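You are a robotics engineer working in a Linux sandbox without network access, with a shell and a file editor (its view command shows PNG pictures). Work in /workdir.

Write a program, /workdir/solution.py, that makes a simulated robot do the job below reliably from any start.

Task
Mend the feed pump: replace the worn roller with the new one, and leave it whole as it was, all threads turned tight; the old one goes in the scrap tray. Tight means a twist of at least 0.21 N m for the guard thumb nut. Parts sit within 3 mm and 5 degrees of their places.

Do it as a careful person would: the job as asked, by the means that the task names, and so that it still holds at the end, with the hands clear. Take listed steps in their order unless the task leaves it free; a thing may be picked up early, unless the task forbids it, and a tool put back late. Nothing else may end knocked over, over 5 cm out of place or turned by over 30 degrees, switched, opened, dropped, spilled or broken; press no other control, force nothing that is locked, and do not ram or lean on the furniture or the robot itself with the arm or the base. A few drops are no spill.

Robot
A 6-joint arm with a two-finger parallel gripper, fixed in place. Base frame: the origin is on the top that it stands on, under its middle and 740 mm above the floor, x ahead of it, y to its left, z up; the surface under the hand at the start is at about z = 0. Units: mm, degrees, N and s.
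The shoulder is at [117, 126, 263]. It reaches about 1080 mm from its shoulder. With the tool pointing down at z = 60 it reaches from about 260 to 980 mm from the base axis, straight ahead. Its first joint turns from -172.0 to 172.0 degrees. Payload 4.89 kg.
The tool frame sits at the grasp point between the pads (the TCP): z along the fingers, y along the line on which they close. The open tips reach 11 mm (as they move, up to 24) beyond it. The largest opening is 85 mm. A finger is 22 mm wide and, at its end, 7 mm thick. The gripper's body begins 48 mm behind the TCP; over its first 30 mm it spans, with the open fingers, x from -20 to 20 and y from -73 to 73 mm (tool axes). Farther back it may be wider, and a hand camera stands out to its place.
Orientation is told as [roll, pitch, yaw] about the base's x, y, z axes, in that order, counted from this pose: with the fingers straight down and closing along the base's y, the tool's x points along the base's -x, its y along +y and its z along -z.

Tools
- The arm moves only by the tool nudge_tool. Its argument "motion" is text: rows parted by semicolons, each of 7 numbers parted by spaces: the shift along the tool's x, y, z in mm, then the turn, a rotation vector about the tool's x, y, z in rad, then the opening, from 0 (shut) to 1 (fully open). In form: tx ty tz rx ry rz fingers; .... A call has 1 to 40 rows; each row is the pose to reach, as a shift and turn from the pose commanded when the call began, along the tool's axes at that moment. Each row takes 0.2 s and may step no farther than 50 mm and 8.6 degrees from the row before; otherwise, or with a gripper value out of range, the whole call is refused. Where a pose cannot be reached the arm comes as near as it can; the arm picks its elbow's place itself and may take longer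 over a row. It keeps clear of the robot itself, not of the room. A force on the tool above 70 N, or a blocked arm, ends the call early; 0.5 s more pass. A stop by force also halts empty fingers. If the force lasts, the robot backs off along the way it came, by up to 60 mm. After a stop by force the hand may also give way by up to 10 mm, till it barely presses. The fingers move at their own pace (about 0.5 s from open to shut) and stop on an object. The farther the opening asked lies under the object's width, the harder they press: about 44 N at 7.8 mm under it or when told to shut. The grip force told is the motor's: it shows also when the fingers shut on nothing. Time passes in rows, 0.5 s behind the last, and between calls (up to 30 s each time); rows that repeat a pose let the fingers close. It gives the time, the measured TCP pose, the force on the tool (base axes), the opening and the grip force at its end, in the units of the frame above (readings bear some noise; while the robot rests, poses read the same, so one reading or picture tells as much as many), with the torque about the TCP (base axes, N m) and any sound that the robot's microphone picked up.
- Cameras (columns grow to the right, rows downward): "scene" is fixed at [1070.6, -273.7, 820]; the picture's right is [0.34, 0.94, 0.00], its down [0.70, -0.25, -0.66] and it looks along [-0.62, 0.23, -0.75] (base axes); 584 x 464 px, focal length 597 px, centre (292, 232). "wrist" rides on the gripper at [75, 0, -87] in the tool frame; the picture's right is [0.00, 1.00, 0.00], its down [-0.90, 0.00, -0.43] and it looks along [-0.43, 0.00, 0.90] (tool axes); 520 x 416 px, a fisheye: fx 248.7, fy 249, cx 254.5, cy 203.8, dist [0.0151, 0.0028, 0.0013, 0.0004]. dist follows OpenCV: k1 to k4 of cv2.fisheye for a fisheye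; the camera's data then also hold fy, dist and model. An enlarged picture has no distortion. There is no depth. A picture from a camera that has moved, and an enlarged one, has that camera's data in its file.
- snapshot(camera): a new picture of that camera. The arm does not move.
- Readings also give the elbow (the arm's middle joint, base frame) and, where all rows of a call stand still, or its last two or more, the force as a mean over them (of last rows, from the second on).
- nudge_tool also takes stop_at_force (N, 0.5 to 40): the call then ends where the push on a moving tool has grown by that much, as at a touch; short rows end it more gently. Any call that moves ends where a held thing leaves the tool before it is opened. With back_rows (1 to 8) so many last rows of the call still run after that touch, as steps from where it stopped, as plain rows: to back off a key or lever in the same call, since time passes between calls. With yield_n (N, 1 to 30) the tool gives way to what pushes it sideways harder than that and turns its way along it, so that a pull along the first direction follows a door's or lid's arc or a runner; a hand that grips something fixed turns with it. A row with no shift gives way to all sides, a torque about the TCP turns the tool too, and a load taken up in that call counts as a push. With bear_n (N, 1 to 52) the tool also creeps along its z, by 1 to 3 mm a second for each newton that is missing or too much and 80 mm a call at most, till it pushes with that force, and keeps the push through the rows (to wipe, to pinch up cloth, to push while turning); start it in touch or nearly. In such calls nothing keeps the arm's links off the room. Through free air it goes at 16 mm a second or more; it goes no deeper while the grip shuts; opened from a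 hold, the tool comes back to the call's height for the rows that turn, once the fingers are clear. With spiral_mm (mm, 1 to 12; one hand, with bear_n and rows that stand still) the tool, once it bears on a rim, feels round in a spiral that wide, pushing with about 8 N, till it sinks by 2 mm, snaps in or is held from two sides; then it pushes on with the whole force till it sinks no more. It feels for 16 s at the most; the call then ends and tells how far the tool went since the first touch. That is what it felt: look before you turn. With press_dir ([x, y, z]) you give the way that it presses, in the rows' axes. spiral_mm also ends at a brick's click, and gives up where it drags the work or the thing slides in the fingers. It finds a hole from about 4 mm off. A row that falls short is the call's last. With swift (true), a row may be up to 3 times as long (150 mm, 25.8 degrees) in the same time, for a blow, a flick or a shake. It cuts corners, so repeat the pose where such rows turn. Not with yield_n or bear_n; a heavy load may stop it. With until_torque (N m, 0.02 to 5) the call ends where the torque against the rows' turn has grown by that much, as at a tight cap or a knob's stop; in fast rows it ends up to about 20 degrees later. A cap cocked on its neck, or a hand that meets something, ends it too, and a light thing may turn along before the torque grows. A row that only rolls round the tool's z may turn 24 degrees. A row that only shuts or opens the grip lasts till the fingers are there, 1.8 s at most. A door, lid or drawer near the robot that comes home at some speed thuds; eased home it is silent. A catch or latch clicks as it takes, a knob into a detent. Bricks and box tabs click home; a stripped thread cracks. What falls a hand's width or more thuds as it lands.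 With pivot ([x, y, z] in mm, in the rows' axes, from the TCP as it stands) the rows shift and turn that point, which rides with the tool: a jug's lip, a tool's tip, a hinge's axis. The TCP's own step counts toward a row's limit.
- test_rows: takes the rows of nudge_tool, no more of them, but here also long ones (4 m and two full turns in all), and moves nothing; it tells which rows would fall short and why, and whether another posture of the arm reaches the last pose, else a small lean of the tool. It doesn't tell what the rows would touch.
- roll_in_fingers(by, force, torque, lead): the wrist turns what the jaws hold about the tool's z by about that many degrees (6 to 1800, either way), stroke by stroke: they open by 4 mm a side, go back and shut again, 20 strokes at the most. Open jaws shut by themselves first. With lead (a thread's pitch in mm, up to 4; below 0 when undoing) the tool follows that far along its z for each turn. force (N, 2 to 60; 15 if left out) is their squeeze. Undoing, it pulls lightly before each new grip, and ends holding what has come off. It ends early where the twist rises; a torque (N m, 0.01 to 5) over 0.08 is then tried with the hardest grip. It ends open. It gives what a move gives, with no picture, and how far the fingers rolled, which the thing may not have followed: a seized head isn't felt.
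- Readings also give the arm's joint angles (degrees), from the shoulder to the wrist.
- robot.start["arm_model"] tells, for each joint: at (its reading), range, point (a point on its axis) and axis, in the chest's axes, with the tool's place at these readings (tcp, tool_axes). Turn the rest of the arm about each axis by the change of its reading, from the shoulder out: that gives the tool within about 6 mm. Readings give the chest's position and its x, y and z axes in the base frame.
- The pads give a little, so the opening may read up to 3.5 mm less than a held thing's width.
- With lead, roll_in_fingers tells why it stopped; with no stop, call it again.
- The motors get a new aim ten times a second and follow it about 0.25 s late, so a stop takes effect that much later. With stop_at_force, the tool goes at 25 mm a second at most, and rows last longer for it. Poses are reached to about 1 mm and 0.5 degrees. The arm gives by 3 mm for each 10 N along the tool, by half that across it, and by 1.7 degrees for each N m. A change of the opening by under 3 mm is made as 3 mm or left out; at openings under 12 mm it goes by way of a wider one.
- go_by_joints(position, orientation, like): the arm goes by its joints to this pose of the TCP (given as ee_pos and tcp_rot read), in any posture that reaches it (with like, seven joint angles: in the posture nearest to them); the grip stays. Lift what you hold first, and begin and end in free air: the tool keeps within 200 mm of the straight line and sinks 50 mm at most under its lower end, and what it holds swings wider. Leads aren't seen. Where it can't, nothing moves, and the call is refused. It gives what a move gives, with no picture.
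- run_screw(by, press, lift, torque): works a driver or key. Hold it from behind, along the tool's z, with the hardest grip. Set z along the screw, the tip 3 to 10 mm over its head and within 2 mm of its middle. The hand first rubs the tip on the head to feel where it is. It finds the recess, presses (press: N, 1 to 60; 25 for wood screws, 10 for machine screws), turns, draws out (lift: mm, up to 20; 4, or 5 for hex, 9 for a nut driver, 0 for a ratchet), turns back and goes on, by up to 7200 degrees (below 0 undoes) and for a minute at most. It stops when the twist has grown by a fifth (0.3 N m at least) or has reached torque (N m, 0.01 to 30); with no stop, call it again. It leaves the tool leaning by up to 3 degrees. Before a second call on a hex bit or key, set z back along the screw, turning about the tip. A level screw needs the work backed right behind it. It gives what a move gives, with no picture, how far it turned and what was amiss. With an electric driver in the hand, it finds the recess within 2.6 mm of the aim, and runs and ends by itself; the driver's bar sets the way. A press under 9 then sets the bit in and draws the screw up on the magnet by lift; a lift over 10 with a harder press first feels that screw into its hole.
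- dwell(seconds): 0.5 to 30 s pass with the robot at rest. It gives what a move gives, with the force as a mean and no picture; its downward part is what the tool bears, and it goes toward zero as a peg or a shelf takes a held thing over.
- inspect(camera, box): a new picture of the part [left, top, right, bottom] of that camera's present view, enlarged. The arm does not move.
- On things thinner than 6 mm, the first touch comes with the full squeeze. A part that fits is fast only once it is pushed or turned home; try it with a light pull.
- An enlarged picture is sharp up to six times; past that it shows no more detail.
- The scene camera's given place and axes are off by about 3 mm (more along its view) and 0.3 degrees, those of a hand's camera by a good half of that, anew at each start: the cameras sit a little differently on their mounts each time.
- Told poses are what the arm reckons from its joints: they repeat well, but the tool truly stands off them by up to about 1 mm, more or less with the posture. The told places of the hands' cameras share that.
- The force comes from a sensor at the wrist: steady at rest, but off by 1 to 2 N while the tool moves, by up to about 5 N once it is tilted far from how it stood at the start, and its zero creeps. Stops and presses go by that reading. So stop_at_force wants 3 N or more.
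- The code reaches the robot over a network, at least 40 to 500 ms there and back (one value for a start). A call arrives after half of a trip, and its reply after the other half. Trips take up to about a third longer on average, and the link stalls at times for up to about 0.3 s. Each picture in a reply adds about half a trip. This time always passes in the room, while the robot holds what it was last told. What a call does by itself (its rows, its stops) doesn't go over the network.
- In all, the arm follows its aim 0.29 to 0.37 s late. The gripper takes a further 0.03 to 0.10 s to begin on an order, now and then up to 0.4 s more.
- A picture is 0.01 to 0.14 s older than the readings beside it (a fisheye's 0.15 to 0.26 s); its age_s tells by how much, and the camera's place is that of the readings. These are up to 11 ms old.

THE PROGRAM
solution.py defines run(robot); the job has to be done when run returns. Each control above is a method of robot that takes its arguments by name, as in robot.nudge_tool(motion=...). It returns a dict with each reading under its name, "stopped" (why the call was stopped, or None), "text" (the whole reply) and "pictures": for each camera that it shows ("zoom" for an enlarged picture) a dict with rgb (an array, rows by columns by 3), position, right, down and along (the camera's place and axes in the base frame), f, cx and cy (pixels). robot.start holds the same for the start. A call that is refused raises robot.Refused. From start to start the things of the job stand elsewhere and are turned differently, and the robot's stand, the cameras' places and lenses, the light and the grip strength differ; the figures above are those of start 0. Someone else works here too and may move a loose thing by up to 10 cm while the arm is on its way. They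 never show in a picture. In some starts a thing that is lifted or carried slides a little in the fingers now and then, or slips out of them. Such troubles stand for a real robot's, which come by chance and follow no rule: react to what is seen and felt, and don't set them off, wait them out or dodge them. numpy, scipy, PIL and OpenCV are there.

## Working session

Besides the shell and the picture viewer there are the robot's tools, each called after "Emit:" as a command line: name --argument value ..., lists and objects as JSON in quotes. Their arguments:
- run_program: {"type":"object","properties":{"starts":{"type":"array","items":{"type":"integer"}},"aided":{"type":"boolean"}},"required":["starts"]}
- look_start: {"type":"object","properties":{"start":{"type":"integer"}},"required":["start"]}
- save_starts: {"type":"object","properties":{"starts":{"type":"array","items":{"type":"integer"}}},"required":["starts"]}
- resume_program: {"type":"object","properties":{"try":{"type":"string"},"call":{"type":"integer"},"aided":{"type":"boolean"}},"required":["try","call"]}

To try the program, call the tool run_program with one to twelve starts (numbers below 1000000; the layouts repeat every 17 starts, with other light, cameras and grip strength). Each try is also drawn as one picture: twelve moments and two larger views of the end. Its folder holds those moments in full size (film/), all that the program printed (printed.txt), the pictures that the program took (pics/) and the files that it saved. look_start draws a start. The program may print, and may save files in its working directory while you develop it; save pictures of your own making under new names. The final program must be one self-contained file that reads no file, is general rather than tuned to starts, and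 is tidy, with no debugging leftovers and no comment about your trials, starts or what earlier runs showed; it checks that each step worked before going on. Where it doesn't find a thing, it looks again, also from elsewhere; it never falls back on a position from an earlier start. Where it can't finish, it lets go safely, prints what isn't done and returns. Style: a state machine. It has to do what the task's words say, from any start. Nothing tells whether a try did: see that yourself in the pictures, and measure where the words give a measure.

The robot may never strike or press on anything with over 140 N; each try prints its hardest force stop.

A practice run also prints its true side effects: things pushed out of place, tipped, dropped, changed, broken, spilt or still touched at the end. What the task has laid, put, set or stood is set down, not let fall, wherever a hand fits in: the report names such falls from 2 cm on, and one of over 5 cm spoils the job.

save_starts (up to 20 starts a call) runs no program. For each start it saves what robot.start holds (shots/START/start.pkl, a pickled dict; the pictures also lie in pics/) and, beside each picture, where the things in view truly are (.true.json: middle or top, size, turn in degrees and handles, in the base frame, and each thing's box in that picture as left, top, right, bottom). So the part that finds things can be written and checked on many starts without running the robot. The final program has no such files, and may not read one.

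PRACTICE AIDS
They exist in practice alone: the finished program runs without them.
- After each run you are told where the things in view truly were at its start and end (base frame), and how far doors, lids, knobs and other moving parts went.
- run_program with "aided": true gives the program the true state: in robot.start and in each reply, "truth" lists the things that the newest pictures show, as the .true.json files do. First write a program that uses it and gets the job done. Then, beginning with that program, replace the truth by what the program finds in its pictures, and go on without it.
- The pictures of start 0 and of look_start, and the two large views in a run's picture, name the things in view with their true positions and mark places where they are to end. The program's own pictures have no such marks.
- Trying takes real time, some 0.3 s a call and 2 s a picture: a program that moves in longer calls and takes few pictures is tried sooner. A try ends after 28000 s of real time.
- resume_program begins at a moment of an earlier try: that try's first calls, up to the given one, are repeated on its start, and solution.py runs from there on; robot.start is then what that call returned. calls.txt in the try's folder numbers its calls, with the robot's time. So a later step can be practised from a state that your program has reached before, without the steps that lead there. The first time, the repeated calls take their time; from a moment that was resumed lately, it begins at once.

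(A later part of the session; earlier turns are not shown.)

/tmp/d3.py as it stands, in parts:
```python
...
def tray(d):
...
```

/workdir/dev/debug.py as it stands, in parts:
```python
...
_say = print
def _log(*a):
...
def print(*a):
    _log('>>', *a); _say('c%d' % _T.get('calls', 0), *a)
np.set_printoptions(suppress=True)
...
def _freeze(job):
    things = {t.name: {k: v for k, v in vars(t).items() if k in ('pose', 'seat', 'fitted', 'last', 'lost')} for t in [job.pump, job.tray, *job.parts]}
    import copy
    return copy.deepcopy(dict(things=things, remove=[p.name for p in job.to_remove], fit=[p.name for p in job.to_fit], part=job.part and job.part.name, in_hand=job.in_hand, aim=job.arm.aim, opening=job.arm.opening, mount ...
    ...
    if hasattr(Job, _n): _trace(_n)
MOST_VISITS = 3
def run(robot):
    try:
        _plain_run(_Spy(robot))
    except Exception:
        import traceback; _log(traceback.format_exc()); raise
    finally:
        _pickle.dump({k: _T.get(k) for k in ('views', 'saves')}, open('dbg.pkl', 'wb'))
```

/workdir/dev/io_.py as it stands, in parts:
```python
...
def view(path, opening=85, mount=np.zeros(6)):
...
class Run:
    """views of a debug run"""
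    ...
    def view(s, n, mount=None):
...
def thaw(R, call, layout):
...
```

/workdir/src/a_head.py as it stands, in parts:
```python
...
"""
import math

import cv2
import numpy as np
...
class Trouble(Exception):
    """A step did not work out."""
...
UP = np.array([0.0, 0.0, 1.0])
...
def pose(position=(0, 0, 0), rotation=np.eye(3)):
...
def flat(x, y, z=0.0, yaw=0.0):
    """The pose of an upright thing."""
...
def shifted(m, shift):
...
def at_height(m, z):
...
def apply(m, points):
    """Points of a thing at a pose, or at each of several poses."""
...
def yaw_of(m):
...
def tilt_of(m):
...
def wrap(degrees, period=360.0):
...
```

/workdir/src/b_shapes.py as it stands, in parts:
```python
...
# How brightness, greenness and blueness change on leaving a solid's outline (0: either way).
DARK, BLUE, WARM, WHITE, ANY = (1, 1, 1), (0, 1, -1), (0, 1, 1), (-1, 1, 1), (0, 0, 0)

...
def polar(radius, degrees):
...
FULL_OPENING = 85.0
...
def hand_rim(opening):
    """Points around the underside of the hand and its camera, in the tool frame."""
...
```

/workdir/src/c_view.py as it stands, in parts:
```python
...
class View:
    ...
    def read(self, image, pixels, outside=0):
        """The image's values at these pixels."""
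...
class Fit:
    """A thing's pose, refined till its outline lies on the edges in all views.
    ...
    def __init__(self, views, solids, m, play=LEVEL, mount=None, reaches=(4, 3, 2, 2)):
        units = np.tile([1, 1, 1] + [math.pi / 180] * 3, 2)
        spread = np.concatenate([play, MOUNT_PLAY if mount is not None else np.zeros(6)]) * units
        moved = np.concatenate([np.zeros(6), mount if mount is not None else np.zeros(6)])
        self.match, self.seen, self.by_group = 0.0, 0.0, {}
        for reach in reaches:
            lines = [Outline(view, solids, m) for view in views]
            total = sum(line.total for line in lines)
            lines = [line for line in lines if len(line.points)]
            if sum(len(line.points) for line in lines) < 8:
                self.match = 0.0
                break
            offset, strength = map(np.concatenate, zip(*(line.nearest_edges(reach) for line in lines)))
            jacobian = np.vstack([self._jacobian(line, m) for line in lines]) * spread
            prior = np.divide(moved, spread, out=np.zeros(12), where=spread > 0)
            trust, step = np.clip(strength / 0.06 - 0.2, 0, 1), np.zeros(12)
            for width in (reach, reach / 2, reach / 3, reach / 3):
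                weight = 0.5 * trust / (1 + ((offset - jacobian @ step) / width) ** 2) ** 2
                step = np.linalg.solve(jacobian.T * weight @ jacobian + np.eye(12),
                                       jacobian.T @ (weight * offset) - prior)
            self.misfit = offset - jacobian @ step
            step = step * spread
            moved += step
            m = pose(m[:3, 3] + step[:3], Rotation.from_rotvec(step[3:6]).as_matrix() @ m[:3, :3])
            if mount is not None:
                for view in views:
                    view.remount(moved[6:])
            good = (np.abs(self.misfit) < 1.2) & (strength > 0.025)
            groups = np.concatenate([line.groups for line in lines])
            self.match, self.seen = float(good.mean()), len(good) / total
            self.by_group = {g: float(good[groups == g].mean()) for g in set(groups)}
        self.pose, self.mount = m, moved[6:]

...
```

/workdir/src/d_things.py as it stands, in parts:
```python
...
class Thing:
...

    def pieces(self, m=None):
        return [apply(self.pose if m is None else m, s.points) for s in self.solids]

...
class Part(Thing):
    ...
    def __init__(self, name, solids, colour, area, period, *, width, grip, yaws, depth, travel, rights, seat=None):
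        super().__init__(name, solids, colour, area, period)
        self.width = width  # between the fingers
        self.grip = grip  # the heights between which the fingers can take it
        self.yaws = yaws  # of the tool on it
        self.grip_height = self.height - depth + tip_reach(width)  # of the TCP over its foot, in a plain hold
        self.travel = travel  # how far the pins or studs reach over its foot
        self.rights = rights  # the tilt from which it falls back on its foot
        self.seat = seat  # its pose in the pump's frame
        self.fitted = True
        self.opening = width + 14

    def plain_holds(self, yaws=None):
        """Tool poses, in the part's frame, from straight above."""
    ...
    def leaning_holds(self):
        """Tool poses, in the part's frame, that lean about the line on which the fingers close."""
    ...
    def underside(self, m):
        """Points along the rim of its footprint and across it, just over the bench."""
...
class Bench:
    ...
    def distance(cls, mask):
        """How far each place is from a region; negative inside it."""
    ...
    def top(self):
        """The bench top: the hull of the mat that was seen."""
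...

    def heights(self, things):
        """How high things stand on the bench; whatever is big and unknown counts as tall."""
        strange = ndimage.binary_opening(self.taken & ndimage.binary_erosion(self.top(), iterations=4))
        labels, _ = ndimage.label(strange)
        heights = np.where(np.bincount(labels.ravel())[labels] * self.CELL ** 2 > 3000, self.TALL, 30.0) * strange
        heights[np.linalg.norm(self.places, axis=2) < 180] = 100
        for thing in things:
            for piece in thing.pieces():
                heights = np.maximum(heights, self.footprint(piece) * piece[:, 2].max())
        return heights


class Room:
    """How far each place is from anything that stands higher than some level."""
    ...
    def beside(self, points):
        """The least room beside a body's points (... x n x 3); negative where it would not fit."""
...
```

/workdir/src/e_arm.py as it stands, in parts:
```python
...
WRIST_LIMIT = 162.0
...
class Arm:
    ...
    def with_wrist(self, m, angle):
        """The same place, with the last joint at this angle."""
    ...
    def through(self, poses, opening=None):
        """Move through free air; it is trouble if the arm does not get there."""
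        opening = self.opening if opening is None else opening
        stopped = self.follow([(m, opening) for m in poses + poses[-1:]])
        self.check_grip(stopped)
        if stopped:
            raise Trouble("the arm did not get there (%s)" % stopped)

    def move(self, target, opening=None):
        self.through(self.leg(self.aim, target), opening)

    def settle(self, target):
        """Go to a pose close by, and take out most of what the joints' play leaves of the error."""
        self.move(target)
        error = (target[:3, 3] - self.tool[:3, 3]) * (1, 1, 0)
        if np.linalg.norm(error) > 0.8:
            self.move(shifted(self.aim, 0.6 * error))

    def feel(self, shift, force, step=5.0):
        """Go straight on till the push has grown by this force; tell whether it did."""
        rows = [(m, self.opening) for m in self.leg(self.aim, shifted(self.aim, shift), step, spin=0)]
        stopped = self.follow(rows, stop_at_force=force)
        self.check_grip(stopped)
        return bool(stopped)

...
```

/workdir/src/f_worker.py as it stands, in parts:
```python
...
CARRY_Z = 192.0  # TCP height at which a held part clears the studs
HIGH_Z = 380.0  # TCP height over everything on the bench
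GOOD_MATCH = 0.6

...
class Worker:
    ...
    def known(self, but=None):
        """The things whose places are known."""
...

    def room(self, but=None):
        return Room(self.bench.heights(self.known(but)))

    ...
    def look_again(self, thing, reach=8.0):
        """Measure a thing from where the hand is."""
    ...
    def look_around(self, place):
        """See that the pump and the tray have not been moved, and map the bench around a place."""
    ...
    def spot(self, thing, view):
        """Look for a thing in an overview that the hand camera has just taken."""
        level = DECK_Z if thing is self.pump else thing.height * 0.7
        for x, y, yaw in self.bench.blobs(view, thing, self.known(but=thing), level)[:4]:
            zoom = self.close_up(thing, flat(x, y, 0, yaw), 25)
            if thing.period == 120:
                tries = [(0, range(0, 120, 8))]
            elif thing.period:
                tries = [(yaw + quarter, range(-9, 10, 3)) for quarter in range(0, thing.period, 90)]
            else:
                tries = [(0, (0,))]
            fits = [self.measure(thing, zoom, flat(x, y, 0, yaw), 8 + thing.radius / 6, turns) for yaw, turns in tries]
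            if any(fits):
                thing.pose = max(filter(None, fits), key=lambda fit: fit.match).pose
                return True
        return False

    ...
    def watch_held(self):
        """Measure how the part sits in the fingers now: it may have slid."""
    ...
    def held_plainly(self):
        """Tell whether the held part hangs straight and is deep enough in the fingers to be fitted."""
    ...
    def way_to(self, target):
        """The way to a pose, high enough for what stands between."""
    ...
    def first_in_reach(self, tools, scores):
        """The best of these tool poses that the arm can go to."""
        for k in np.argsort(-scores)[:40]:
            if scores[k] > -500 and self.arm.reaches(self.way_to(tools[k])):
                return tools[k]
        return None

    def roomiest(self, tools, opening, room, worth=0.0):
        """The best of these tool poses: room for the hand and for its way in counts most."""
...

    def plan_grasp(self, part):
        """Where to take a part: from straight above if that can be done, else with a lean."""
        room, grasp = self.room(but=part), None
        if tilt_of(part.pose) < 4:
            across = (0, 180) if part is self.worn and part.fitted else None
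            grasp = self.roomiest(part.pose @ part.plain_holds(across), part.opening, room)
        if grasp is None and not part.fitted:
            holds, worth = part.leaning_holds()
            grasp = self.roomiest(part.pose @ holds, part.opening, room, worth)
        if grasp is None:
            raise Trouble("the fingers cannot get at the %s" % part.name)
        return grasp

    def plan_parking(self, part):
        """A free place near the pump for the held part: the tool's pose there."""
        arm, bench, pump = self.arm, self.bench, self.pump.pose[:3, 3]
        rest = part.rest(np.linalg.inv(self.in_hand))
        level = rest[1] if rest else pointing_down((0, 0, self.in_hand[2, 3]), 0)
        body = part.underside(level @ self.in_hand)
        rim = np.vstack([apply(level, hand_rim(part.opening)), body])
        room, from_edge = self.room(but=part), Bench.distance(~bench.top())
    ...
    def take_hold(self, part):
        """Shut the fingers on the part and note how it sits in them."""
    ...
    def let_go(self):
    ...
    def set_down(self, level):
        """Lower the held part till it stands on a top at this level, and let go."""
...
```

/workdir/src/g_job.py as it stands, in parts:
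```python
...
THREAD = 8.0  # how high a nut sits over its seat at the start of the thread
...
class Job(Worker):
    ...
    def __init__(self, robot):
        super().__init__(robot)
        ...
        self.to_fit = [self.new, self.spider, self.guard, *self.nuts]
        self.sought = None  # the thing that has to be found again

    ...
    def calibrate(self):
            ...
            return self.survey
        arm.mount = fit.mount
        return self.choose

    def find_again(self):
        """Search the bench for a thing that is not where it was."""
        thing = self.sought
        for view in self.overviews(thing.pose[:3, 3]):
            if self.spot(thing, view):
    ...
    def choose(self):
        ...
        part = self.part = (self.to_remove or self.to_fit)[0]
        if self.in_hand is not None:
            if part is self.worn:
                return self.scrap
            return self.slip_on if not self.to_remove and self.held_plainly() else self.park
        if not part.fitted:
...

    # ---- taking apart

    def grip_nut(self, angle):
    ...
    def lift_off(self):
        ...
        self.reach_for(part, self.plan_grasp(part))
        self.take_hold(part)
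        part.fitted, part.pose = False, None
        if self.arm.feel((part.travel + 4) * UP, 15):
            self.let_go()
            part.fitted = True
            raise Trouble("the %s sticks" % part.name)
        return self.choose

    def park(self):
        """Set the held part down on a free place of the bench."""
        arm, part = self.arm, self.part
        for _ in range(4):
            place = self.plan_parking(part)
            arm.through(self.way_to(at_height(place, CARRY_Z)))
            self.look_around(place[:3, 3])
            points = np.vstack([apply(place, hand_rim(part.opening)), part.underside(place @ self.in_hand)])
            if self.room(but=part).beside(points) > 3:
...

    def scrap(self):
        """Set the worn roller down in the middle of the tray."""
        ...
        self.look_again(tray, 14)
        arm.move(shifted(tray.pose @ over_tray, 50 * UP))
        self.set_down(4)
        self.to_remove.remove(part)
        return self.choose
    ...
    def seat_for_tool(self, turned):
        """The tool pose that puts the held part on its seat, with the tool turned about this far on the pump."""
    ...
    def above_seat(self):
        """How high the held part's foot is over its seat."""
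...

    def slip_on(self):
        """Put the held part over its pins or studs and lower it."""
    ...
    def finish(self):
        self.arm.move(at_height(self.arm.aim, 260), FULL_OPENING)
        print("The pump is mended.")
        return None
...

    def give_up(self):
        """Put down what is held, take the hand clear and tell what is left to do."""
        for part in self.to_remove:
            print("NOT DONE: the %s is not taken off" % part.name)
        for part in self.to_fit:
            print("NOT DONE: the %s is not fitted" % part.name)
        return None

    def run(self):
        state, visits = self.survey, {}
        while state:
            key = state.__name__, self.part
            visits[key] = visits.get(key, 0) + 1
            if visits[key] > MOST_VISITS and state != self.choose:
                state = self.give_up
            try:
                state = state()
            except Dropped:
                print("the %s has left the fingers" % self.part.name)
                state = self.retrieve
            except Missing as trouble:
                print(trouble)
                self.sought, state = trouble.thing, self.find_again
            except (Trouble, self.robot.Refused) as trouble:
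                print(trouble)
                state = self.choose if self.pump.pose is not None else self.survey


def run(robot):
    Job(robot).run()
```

View /tmp/m.png

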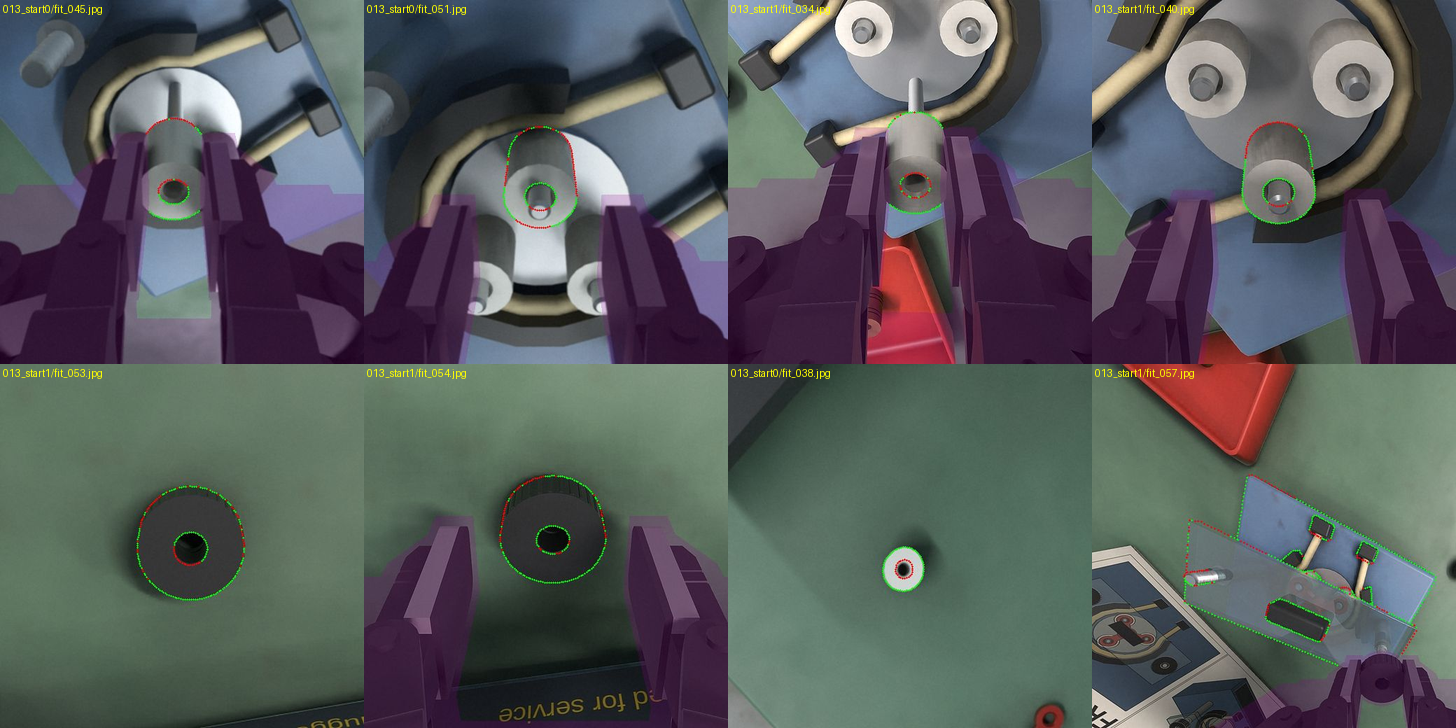

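```bash
cd /workdir; cat > dev/sub.py <<'E'
def sub(path, a, b):
    path = '/workdir/src/' + path if '/' not in path else path
    s = open(path).read(); assert s.count(a) == 1, (path, a, s.count(a)); open(path, 'w').write(s.replace(a, b))
def between(path, a, z, b):
    """replace from the start of a up to (not including) z"""
    path = '/workdir/src/' + path if '/' not in path else path
    s = open(path).read(); assert s.count(a) == 1, (path, a, s.count(a))
    i = s.index(a); j = len(s) if z is None else s.index(z, i + len(a))
    open(path, 'w').write(s[:i] + b + s[j:])
E
cd dev; python - <<'E'
from sub import *
sub('b_shapes.py','DARK, BLUE, WARM, WHITE, ANY = (1, 1, 1), (0, 1, -1), (0, 1, 1), (-1, 1, 1), (0, 0, 0)','DARK, BLUE, WARM, WHITE, ANY = (1, 1, 1), (0, 1, -1), (0, 1, 1), (0, 1, 0), (0, 0, 0)')
sub('c_view.py','''            groups = np.concatenate([line.groups for line in lines])
            self.match, self.seen = float(good.mean()), len(good) / total
            self.by_group = {g: float(good[groups == g].mean()) for g in set(groups)}
''','''            faint = np.char.startswith(np.concatenate([line.groups for line in lines]), "mark")
            self.match, self.seen = float(np.average(good, weights=1 - 0.7 * faint)), len(good) / total
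''')
sub('c_view.py','self.match, self.seen, self.by_group = 0.0, 0.0, {}','self.match, self.seen = 0.0, 0.0')
sub('c_view.py','''            self.misfit = offset - jacobian @ step
''','''            good = (np.abs(offset - jacobian @ step) < 1.3) & (strength > 0.025)
''')
sub('c_view.py','''            good = (np.abs(self.misfit) < 1.2) & (strength > 0.025)
''','')
between('d_things.py','    def heights(self, things):','        heights[np.linalg.norm','''    def heights(self, things, wary=True):
        """How high things stand on the bench. What is unknown counts as tall if big, else as low, if wary."""
        strange = ndimage.binary_opening(self.taken & ndimage.binary_erosion(self.top(), iterations=4))
        labels, _ = ndimage.label(strange)
        big = np.isin(labels, labels[self.distance(strange) < -22])
        heights = np.where(big, self.TALL, 30.0 * wary) * strange
''')
sub('d_things.py','''        self.fitted = True
''','''        self.fitted = True
        self.first_hold = None  # how it was held when it was taken off
''')
sub('e_arm.py','''            raise Trouble("the arm did not get there (%s)" % stopped)
''','''            raise Trouble("the arm did not get there (%s)" % stopped)
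        if np.linalg.norm(self.reading["contact_force"]) < 3:
            self._reckon_aim()

    def _reckon_aim(self):
        """A free tool stands at the commanded pose, within the joints' play: keep the aim that near."""
        tool, play = self.tool, np.radians([0.35, 0.35, 0.25])
        twist = np.clip(Rotation.from_matrix(self.aim[:3, :3] @ tool[:3, :3].T).as_rotvec(), -play, play)
        self.aim = pose(tool[:3, 3] + np.clip((self.aim - tool)[:3, 3], -0.8, 0.8),
                        Rotation.from_rotvec(twist).as_matrix() @ tool[:3, :3])
''')
between('e_arm.py','    def settle(self, target):','    def feel(','''    def settle(self, target):
        """Go to a pose close by, and take out most of what the joints' play leaves of the error."""
        self.move(target)
        for _ in range(2):
            error = (target - self.tool)[:3, 3] * (1, 1, 0)
            if np.linalg.norm(error) > 0.8:
                self.move(pose(self.aim[:3, 3] + 0.7 * error, target[:3, :3]))

''')
sub('f_worker.py','GOOD_MATCH = 0.6','GOOD_MATCH = 0.55')
sub('f_worker.py','''    def room(self, but=None):
        return Room(self.bench.heights(self.known(but)))''','''    def room(self, but=None, wary=True):
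        return Room(self.bench.heights(self.known(but), wary))''')
sub('f_worker.py','''                thing.pose = max(filter(None, fits), key=lambda fit: fit.match).pose
''','''                thing.move_to(max(filter(None, fits), key=lambda fit: fit.match).pose)
''')
sub('d_things.py','''    def pieces(self, m=None):''','''    def move_to(self, m):
        """Take this pose or, of those that look the same, the one that is turned least from the last."""
        if self.pose is not None and self.period:
            turned = yaw_of(self.pose) - yaw_of(m)
            m = m @ flat(0, 0, 0, turned - wrap(turned, self.period))
        self.pose = m

    def pieces(self, m=None):''')
between('f_worker.py','    def plan_grasp(self, part):','    def plan_parking','''    def plain_holds(self, part):
        """The holds from straight above, and their worth: the part goes back best as it came off."""
        holds = part.plain_holds((0, 180) if part.fitted and not part.period else None)
        same = [part.period and part.first_hold is not None and abs(wrap(yaw_of(hold) - part.first_hold)) < 30
                for hold in holds]
        return holds, 25.0 * np.array(same, bool)

    def plan_grasp(self, part):
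        """Where to take a part: from straight above if that can be done, else with a lean."""
        choices = [self.plain_holds(part)] * (tilt_of(part.pose) < 4)
        if not part.fitted:
            choices.append(part.leaning_holds())
        for wary in (True, False):
            room = self.room(part, wary)
            for holds, worth in choices:
                grasp = self.roomiest(part.pose @ holds, part.opening, room, worth)
                if grasp is not None:
                    return grasp
        raise Trouble("the fingers cannot get at the %s" % part.name)

''')
sub('f_worker.py','''        for k in np.argsort(-scores)[:40]:
            if scores[k] > -500 and''','''        for k in np.argsort(-scores)[:40]:
            if scores[k] > -300 and''')
sub('g_job.py','''        thing = self.sought
''','''        thing = self.pump if self.sought in self.parts and self.sought.fitted else self.sought
''')
sub('g_job.py','''        if self.in_hand is not None:
            if part is self.worn:''','''        if self.in_hand is not None:
            if part.fitted:
                return self.release
            if part is self.worn:''')
sub('g_job.py','''    # ---- taking apart
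''','''    def release(self):
        self.let_go()
        return self.choose

    # ---- taking apart
''')
sub('g_job.py','''        self.take_hold(part)
        part.fitted, part.pose = False, None
        if self.arm.feel(''','''        self.take_hold(part)
        part.fitted, part.pose, part.first_hold = False, None, yaw_of(np.linalg.inv(self.in_hand))
        if self.arm.feel(''')
sub('g_job.py','''        arm.move(shifted(tray.pose @ over_tray, 50 * UP))
        self.set_down(4)
''','''        arm.move(shifted(tray.pose @ over_tray, 40 * UP))
        self.look_again(tray)
        self.set_down(4)
''')
between('g_job.py','    def slip_on(self):','        part.fitted = True\n        if part in self.nuts','''    def plan_fitting(self):
        """The tool's pose that fits the held part, turned as it was before if that can be."""
        arm, part = self.arm, self.part
        seat = self.pump.pose @ part.seat
        if part in self.nuts:
            return arm.with_wrist(seat @ part.plain_holds()[0], -WRIST_LIMIT)
        holds = part.plain_holds(None if part.period else (0, 180))
        as_before = [part.period and abs(wrap(yaw_of(hold @ self.in_hand))) < 30 for hold in holds]
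        tool = self.roomiest(seat @ holds, part.opening, self.room(wary=False), 100.0 * np.array(as_before, bool))
        if tool is None:
            raise Trouble("the fingers cannot get at the seat of the %s" % part.name)
        return tool

    def lower_onto_seat(self):
        """Lower the held part, pressing a little harder if it meets a chamfer; tell whether it went on."""
        home = THREAD + 2 if self.part in self.nuts else 2
        for force in (5, 9):
            self.arm.feel(-(self.above_seat() + 3) * UP, force, step=3)
            if self.above_seat() > home:
                self.watch_held()
            if self.above_seat() < home:
                return True
        return False

    def slip_on(self):
        """Put the held part over its pins or studs and lower it."""
        arm, part = self.arm, self.part
        first = self.plan_fitting()
        turned = yaw_of(first) - yaw_of(self.pump.pose)
        arm.through(self.way_to(at_height(self.seat_for_tool(turned), max(CARRY_Z, first[2, 3] + part.travel + 14))))
        self.look_again(self.pump)
        arm.move(shifted(self.seat_for_tool(turned), (part.travel + 12) * UP))
        if not self.watch_held() or not self.held_plainly():
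            return self.park
        self.look_again(self.pump, 4)
        for offset in [(0, 0)] + [polar(r, a) for r, step in ((1.5, 90), (2.8, 45)) for a in range(0, 360, step)]:
            arm.settle(shifted(self.seat_for_tool(turned), (*offset, part.travel + 4)))
            if self.lower_onto_seat():
                break
            arm.feel((part.travel + 4 - self.above_seat()) * UP, 15)
        else:
            raise Trouble("the %s does not go on" % part.name)
''')
between('g_job.py','    def give_up(self):','def run(robot)','''    def give_up(self):
        """Put down what is held, take the hand clear and tell what is left to do."""
        for step in (self.put_aside, self.let_go_below, self.withdraw):
            try:
                step()
            except Exception as trouble:
                print(trouble)
        for part in self.to_remove:
            print("NOT DONE: the %s is not taken off" % part.name)
        for part in self.to_fit:
            print("NOT DONE: the %s is not fitted" % part.name)
        return None

    def put_aside(self):
        if self.in_hand is not None and not self.part.fitted:
            self.put_down()

    def let_go_below(self):
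        """Lower what is still held onto whatever is under it, and let go."""
        if self.in_hand is not None:
            self.arm.feel(-self.arm.aim[2, 3] * UP, 4)
            self.let_go()

    def withdraw(self):
        self.arm.move(at_height(self.arm.aim, max(self.arm.aim[2, 3], 260)))

    def run(self):
        state, visits = self.survey, Counter()
        while state:
            visits[state, self.part] += 1
            if visits[state, self.part] > MOST_VISITS * (10 if state == self.choose else 1):
                state = self.give_up
            try:
                state = state()
            except Dropped:
                print("the %s has left the fingers" % self.part.name)
                state = self.retrieve
            except Missing as trouble:
                print(trouble)
                self.sought, state = trouble.thing, self.find_again
            except Exception as trouble:
                print(trouble)
                state = self.choose if self.surveyed else self.survey


''')
sub('g_job.py','''        self.arm.move(at_height(self.arm.aim, 260), FULL_OPENING)
''','''        self.withdraw()
''')
sub('g_job.py','''        arm.mount = fit.mount
''','''        arm.mount, self.surveyed = fit.mount, True
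''')
sub('g_job.py','''        self.sought = None  #''','''        self.surveyed = False
        self.sought = None  #''')
between('g_job.py','    def park(self):','    def scrap(self)','''    def park(self):
        """Set the held part down, for later or to take it anew."""
        self.put_down()
        if self.part in self.to_remove and self.part is not self.worn:
            self.to_remove.remove(self.part)
        return self.choose

''')
s=open('/workdir/src/f_worker.py').read().rstrip('\n')+'''

    def put_down(self):
        """Set the held part down on a free place of the bench."""
        arm, part = self.arm, self.part
        for _ in range(4):
            place = self.plan_parking(part)
            arm.through(self.way_to(at_height(place, CARRY_Z)))
            self.look_around(place[:3, 3])
            points = np.vstack([apply(place, hand_rim(part.opening)), part.underside(place @ self.in_hand)])
            if self.room(but=part).beside(points) > 3:
                arm.move(shifted(place, 40 * UP))
                return self.set_down(0)
        raise Trouble("there is no room for the %s" % part.name)


'''
open('/workdir/src/f_worker.py','w').write(s)
sub('a_head.py','import math\n','import math\nfrom collections import Counter\n')
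sub('/workdir/dev/debug.py',"    _log('>>', *a); _say(","    if isinstance(a[0], Exception) and not isinstance(a[0], Trouble):\n        import traceback; _log(traceback.format_exc())\n    _log('>>', *a); _say(")
sub('/workdir/dev/debug.py',"'fitted', 'last', 'lost'","'fitted', 'first_hold'")
sub('/workdir/dev/debug.py',"MOST_VISITS = 3","MOST_VISITS = 4")
E
cd /workdir; dev/build.sh debug; cat > /tmp/t1.py <<'E'
import sys; sys.path.insert(0,'/workdir/dev')
from io_ import *
R=Run('/workdir/runs/013_start3')
b=thaw(R,174,3); print(b.plan_grasp(b.guard).round(1))
for s,n,p in ((0,192,(491,-38,60)),(1,142,(515.8,-290.6,60)),(0,186,(489.5,-37.9,106.1)),(1,135,(516,-291.3,105.7)),(0,130,(233.6,-142,0))):
    v=Run(f'/workdir/runs/013_start{s}').view(n); f=L.Fit([v],L.NEW_ROLLER,L.flat(*p),(2,2,2,0,0,0)); print(f.match,f.pose[:3,3])
E
python /tmp/t1.py
```

```text
[[  -1.    -0.     0.   676.4]
 [  -0.     1.     0.  -304. ]
 [   0.     0.    -1.    35.4]
 [   0.     0.     0.     1. ]]
0.802294197031039 [490.88137846 -38.08744174  59.44443255]
0.9595141700404858 [ 515.8295243  -290.61119085   59.74400899]
0.8605974395448078 [489.43418298 -37.949105   105.97953212]
0.8534850640113798 [ 515.99075574 -291.32490813  105.69386953]
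0.8860759493670886 [ 2.33608045e+02 -1.42099383e+02 -2.27184067e-01]
```

Emit:
run_program --starts '[2,4,6,7,8,9,10,11]' --aided true

```text
start 2: the program ran to its end; ended at 611 s after 320 calls; force stops 0; side effects: none; picture: runs/014_start2/film.png
truly, at the start (base frame, mm): feed pump drive middle [570.0, -153.0, 69.0], turned 50.0 degrees; roller middle [554.0, -139.0, 73.0], turned 50.0 degrees; roller middle [567.0, -173.0, 73.0], turned 50.0 degrees; roller middle [326.0, -37.0, 13.0], turned 36.0 degrees; rotor spider middle [566.0, -149.0, 97.0], turned 50.0 degrees; rotor guard middle [570.0, -153.0, 125.0], turned 50.0 degrees; guard thumb nut middle [528.0, -203.0, 128.0], turned 50.0 degrees; guard thumb nut middle [612.0, -102.0, 128.0], turned 50.0 degrees; worn roller middle [590.0, -145.0, 73.0], turned 50.0 degrees; scrap tray inside top [793.0, -205.0, 4.0], turned -7.0 degrees; feed pump leaflet middle [512.0, 127.0, 133.0], turned 4.0 degrees
truly, at the end (base frame, mm): feed pump drive middle [569.0, -152.0, 69.0], turned 50.0 degrees; roller middle [553.0, -139.0, 73.0], turned 50.0 degrees; roller middle [566.0, -173.0, 73.0], turned 50.0 degrees; roller middle [589.0, -145.0, 73.0], turned -48.0 degrees; rotor spider middle [566.0, -149.0, 97.0], turned 50.0 degrees; rotor guard middle [570.0, -152.0, 124.0], turned 50.0 degrees; guard thumb nut middle [527.0, -203.0, 128.0], turned -154.0 degrees; guard thumb nut middle [612.0, -102.0, 128.0], turned 13.0 degrees; worn roller middle [793.0, -205.0, 17.0], turned 50.0 degrees; scrap tray inside top [793.0, -205.0, 4.0], turned -7.0 degrees; feed pump leaflet middle [512.0, 127.0, 133.0], turned 4.0 degrees; scrap tray middle [793.0, -205.0, 15.0],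 turned -7.0 degrees
c261 the thumb nut 1 is tight: 0.43 N m
c316 the thumb nut 2 is tight: 0.43 N m
c320 The pump is mended.

start 4: the program ran to its end; ended at 519 s after 269 calls; force stops 0; side effects: none; picture: runs/014_start4/film.png
truly, at the start (base frame, mm): feed pump drive middle [472.0, -157.0, 69.0], turned 8.0 degrees; roller middle [469.0, -136.0, 73.0], turned 8.0 degrees; roller middle [456.0, -170.0, 73.0], turned 8.0 degrees; roller middle [273.0, -120.0, 13.0], turned -9.0 degrees; rotor spider middle [471.0, -152.0, 97.0], turned 8.0 degrees; rotor guard middle [472.0, -157.0, 125.0], turned 8.0 degrees; guard thumb nut middle [407.0, -166.0, 128.0], turned 8.0 degrees; guard thumb nut middle [538.0, -149.0, 128.0], turned 8.0 degrees; worn roller middle [492.0, -165.0, 73.0], turned 8.0 degrees; scrap tray inside top [735.0, -202.0, 4.0], turned -32.0 degrees
truly, at the end (base frame, mm): feed pump drive middle [472.0, -157.0, 69.0], turned 8.0 degrees; roller middle [469.0, -136.0, 73.0], turned 7.0 degrees; roller middle [455.0, -169.0, 73.0], turned 8.0 degrees; roller middle [491.0, -165.0, 73.0], turned 0.0 degrees; rotor spider middle [471.0, -152.0, 97.0], turned 7.0 degrees; rotor guard middle [472.0, -156.0, 124.0], turned 7.0 degrees; guard thumb nut middle [406.0, -165.0, 128.0], turned 152.0 degrees; guard thumb nut middle [537.0, -148.0, 128.0], turned 20.0 degrees; worn roller middle [734.0, -203.0, 17.0], turned 8.0 degrees; scrap tray inside top [735.0, -202.0, 4.0], turned -32.0 degrees; scrap tray middle [735.0, -202.0, 15.0], turned -32.0 degrees; feed pump leaflet middle [667.0, 117.0, 133.0], turned -14.0 degrees
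c230 the thumb nut 1 is tight: 0.41 N m
c265 the thumb nut 2 is tight: 0.62 N m
c269 The pump is mended.

start 6: the program ran to its end; ended at 470 s after 255 calls; force stops 0; side effects: none; picture: runs/014_start6/film.png
truly, at the start (base frame, mm): feed pump drive middle [508.0, -342.0, 69.0], turned -31.0 degrees; roller middle [519.0, -324.0, 73.0], turned -31.0 degrees; roller middle [487.0, -342.0, 73.0], turned -31.0 degrees; roller middle [347.0, -367.0, 13.0], turned 90.0 degrees; rotor spider middle [511.0, -338.0, 97.0], turned -31.0 degrees; rotor guard middle [508.0, -342.0, 125.0], turned -31.0 degrees; guard thumb nut middle [452.0, -308.0, 128.0], turned -31.0 degrees; guard thumb nut middle [565.0, -377.0, 128.0], turned -31.0 degrees; worn roller middle [519.0, -361.0, 73.0], turned -31.0 degrees; scrap tray inside top [650.0, -536.0, 4.0], turned -75.0 degrees; feed pump leaflet middle [730.0, -177.0, 133.0], turned -60.0 degrees; scrap tray middle [650.0, -536.0, 15.0], turned -75.0 degrees
truly, at the end (base frame, mm): feed pump drive middle [508.0, -342.0, 69.0], turned -31.0 degrees; roller middle [519.0, -324.0, 73.0], turned -31.0 degrees; roller middle [487.0, -342.0, 73.0], turned -31.0 degrees; roller middle [518.0, -360.0, 73.0], turned 29.0 degrees; rotor spider middle [511.0, -338.0, 97.0], turned -31.0 degrees; rotor guard middle [508.0, -343.0, 124.0], turned -31.0 degrees; guard thumb nut middle [452.0, -308.0, 128.0], turned 74.0 degrees; guard thumb nut middle [565.0, -376.0, 128.0], turned 83.0 degrees; worn roller middle [650.0, -537.0, 17.0], turned -36.0 degrees; scrap tray inside top [650.0, -536.0, 4.0], turned -75.0 degrees; feed pump leaflet middle [730.0, -177.0, 133.0], turned -60.0 degrees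; scrap tray middle [650.0, -536.0, 15.0], turned -75.0 degrees
c215 the thumb nut 1 is tight: 0.43 N m
c251 the thumb nut 2 is tight: 0.44 N m
c255 The pump is mended.

start 7: the program ran to its end; ended at 546 s after 257 calls; force stops 0; side effects: none; picture: runs/014_start7/film.png
truly, at the start (base frame, mm): feed pump drive middle [588.0, -188.0, 69.0], turned 46.0 degrees; roller middle [573.0, -173.0, 73.0], turned 46.0 degrees; roller middle [583.0, -208.0, 73.0], turned 46.0 degrees; roller middle [314.0, -175.0, 13.0], turned 67.0 degrees; rotor spider middle [584.0, -184.0, 97.0], turned 46.0 degrees; rotor guard middle [588.0, -188.0, 125.0], turned 46.0 degrees; guard thumb nut middle [542.0, -235.0, 128.0], turned 46.0 degrees; guard thumb nut middle [634.0, -141.0, 128.0], turned 46.0 degrees; worn roller middle [608.0, -182.0, 73.0], turned 46.0 degrees; scrap tray inside top [847.0, -154.0, 4.0], turned 0.0 degrees; feed pump leaflet middle [594.0, 106.0, 133.0], turned -10.0 degrees
truly, at the end (base frame, mm): feed pump drive middle [588.0, -188.0, 69.0], turned 46.0 degrees; roller middle [573.0, -173.0, 73.0], turned 46.0 degrees; roller middle [583.0, -208.0, 73.0], turned 46.0 degrees; roller middle [608.0, -182.0, 73.0], turned 97.0 degrees; rotor spider middle [584.0, -184.0, 97.0], turned 46.0 degrees; rotor guard middle [588.0, -188.0, 124.0], turned 46.0 degrees; guard thumb nut middle [542.0, -235.0, 128.0], turned 79.0 degrees; guard thumb nut middle [634.0, -141.0, 128.0], turned 7.0 degrees; worn roller middle [847.0, -155.0, 17.0], turned 54.0 degrees; scrap tray inside top [847.0, -154.0, 4.0], turned 0.0 degrees; feed pump leaflet middle [594.0, 106.0, 133.0], turned -10.0 degrees; scrap tray middle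 [847.0, -154.0, 15.0], turned 0.0 degrees
c215 the thumb nut 1 is tight: 0.55 N m
c253 the thumb nut 2 is tight: 0.48 N m
c257 The pump is mended.

start 8: the program ran to its end; ended at 530 s after 298 calls; force stops 0; side effects: none; picture: runs/014_start8/film.png
truly, at the start (base frame, mm): feed pump drive middle [608.0, -243.0, 69.0], turned -3.0 degrees; roller middle [609.0, -222.0, 73.0], turned -3.0 degrees; roller middle [589.0, -252.0, 73.0], turned -3.0 degrees; roller middle [247.0, -315.0, 13.0], turned -167.0 degrees; rotor spider middle [608.0, -238.0, 97.0], turned -3.0 degrees; rotor guard middle [608.0, -243.0, 125.0], turned -3.0 degrees; guard thumb nut middle [542.0, -239.0, 128.0], turned -3.0 degrees; guard thumb nut middle [674.0, -247.0, 128.0], turned -3.0 degrees; worn roller middle [625.0, -255.0, 73.0], turned -3.0 degrees; scrap tray inside top [877.0, -256.0, 4.0], turned -35.0 degrees
truly, at the end (base frame, mm): feed pump drive middle [608.0, -243.0, 69.0], turned -3.0 degrees; roller middle [609.0, -222.0, 73.0], turned -3.0 degrees; roller middle [589.0, -252.0, 73.0], turned -3.0 degrees; roller middle [625.0, -255.0, 73.0], turned -145.0 degrees; rotor spider middle [608.0, -238.0, 97.0], turned -4.0 degrees; rotor guard middle [608.0, -244.0, 124.0], turned -3.0 degrees; guard thumb nut middle [542.0, -239.0, 128.0], turned 178.0 degrees; guard thumb nut middle [674.0, -247.0, 128.0], turned 6.0 degrees; worn roller middle [878.0, -256.0, 17.0], turned -1.0 degrees; scrap tray inside top [877.0, -256.0, 4.0], turned -35.0 degrees; scrap tray middle [877.0, -256.0, 15.0], turned -35.0 degrees; feed pump leaflet middle [641.0, 81.0, 133.0], turned -21.0 degrees
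c129 the new roller is not where it was
c204 the thumb nut 1 has left the fingers
c241 the thumb nut 1 is tight: 0.41 N m
c294 the thumb nut 2 is tight: 0.41 N m
c298 The pump is mended.

start 9: the program ran to its end; ended at 360 s after 211 calls; force stops 0; side effects: none; picture: runs/014_start9/film.png
truly, at the start (base frame, mm): feed pump drive middle [484.0, -169.0, 69.0], turned 7.0 degrees; roller middle [481.0, -148.0, 73.0], turned 7.0 degrees; roller middle [467.0, -181.0, 73.0], turned 7.0 degrees; roller middle [270.0, -231.0, 13.0], turned -55.0 degrees; rotor spider middle [483.0, -163.0, 97.0], turned 7.0 degrees; rotor guard middle [484.0, -169.0, 125.0], turned 7.0 degrees; guard thumb nut middle [419.0, -177.0, 128.0], turned 7.0 degrees; guard thumb nut middle [550.0, -160.0, 128.0], turned 7.0 degrees; worn roller middle [503.0, -177.0, 73.0], turned 7.0 degrees; scrap tray inside top [729.0, -180.0, 4.0], turned -39.0 degrees; feed pump leaflet middle [465.0, 113.0, 133.0], turned 17.0 degrees
truly, at the end (base frame, mm): feed pump drive middle [484.0, -168.0, 69.0], turned 7.0 degrees; roller middle [481.0, -147.0, 73.0], turned 7.0 degrees; roller middle [467.0, -181.0, 73.0], turned 7.0 degrees; roller middle [270.0, -231.0, 13.0], turned -55.0 degrees; rotor spider middle [654.0, -241.0, 11.0], turned 0.0 degrees; rotor guard middle [751.0, -43.0, 13.0], turned -30.0 degrees; guard thumb nut middle [330.0, -233.0, 8.0], turned 29.0 degrees; guard thumb nut middle [654.0, -79.0, 8.0], turned 106.0 degrees; worn roller middle [728.0, -180.0, 17.0], turned 15.0 degrees; scrap tray inside top [729.0, -180.0, 4.0], turned -39.0 degrees; scrap tray middle [729.0, -180.0, 15.0], turned -39.0 degrees
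c126 the new roller is not where it was
c211 NOT DONE: the new roller is not fitted
c211 NOT DONE: the spider is not fitted
c211 NOT DONE: the guard is not fitted
c211 NOT DONE: the thumb nut 1 is not fitted
c211 NOT DONE: the thumb nut 2 is not fitted

start 10: the program ran to its end; ended at 319 s after 187 calls; force stops 0; side effects: none; picture: runs/014_start10/film.png
truly, at the start (base frame, mm): feed pump drive middle [350.0, -388.0, 69.0], turned -36.0 degrees; roller middle [363.0, -371.0, 73.0], turned -36.0 degrees; roller middle [329.0, -386.0, 73.0], turned -36.0 degrees; roller middle [355.0, -226.0, 13.0], turned -95.0 degrees; rotor spider middle [353.0, -384.0, 97.0], turned -36.0 degrees; rotor guard middle [350.0, -388.0, 125.0], turned -36.0 degrees; guard thumb nut middle [297.0, -350.0, 128.0], turned -36.0 degrees; guard thumb nut middle [404.0, -427.0, 128.0], turned -36.0 degrees; worn roller middle [359.0, -407.0, 73.0], turned -36.0 degrees; scrap tray inside top [510.0, -533.0, 4.0], turned -78.0 degrees
truly, at the end (base frame, mm): feed pump drive middle [350.0, -388.0, 69.0], turned -36.0 degrees; roller middle [363.0, -371.0, 73.0], turned -36.0 degrees; roller middle [329.0, -386.0, 73.0], turned -36.0 degrees; roller middle [396.0, -269.0, 13.0], turned -65.0 degrees; rotor spider middle [416.0, -566.0, 11.0], turned -15.0 degrees; rotor guard middle [618.0, -450.0, 13.0], turned -45.0 degrees; guard thumb nut middle [185.0, -342.0, 8.0], turned -21.0 degrees; guard thumb nut middle [234.0, -270.0, 8.0], turned -39.0 degrees; worn roller middle [510.0, -533.0, 17.0], turned -34.0 degrees; scrap tray inside top [510.0, -533.0, 4.0], turned -78.0 degrees; feed pump leaflet middle [447.0, -83.0, 133.0], turned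 -43.0 degrees
c183 the new roller is not where it was
c187 NOT DONE: the new roller is not fitted
c187 NOT DONE: the spider is not fitted
c187 NOT DONE: the guard is not fitted
c187 NOT DONE: the thumb nut 1 is not fitted
c187 NOT DONE: the thumb nut 2 is not fitted

start 11: the program ran to its end; ended at 666 s after 343 calls; force stops 0; side effects: none; picture: runs/014_start11/film.png
truly, at the start (base frame, mm): feed pump drive middle [547.0, -63.0, 69.0], turned -50.0 degrees; roller middle [563.0, -50.0, 73.0], turned -50.0 degrees; roller middle [527.0, -56.0, 73.0], turned -50.0 degrees; roller middle [318.0, -130.0, 13.0], turned 69.0 degrees; rotor spider middle [551.0, -60.0, 97.0], turned -50.0 degrees; rotor guard middle [547.0, -63.0, 125.0], turned -50.0 degrees; guard thumb nut middle [505.0, -13.0, 128.0], turned -50.0 degrees; guard thumb nut middle [590.0, -114.0, 128.0], turned -50.0 degrees; worn roller middle [551.0, -84.0, 73.0], turned -50.0 degrees; scrap tray inside top [781.0, -23.0, 4.0], turned -27.0 degrees
truly, at the end (base frame, mm): feed pump drive middle [547.0, -63.0, 69.0], turned -50.0 degrees; roller middle [563.0, -50.0, 73.0], turned -50.0 degrees; roller middle [527.0, -56.0, 73.0], turned -50.0 degrees; roller middle [551.0, -84.0, 73.0], turned 110.0 degrees; rotor spider middle [551.0, -59.0, 97.0], turned -49.0 degrees; rotor guard middle [547.0, -63.0, 124.0], turned -50.0 degrees; guard thumb nut middle [504.0, -13.0, 128.0], turned 50.0 degrees; guard thumb nut middle [590.0, -114.0, 128.0], turned -78.0 degrees; worn roller middle [781.0, -23.0, 17.0], turned -43.0 degrees; scrap tray inside top [781.0, -23.0, 4.0], turned -27.0 degrees; scrap tray middle [781.0, -23.0, 15.0], turned -27.0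 degrees; feed pump leaflet middle [582.0, 255.0, 133.0], turned 15.0 degrees
c235 the spider does not go on
c302 the thumb nut 1 is tight: 0.45 N m
c339 the thumb nut 2 is tight: 0.40 N m
c343 The pump is mended.
```

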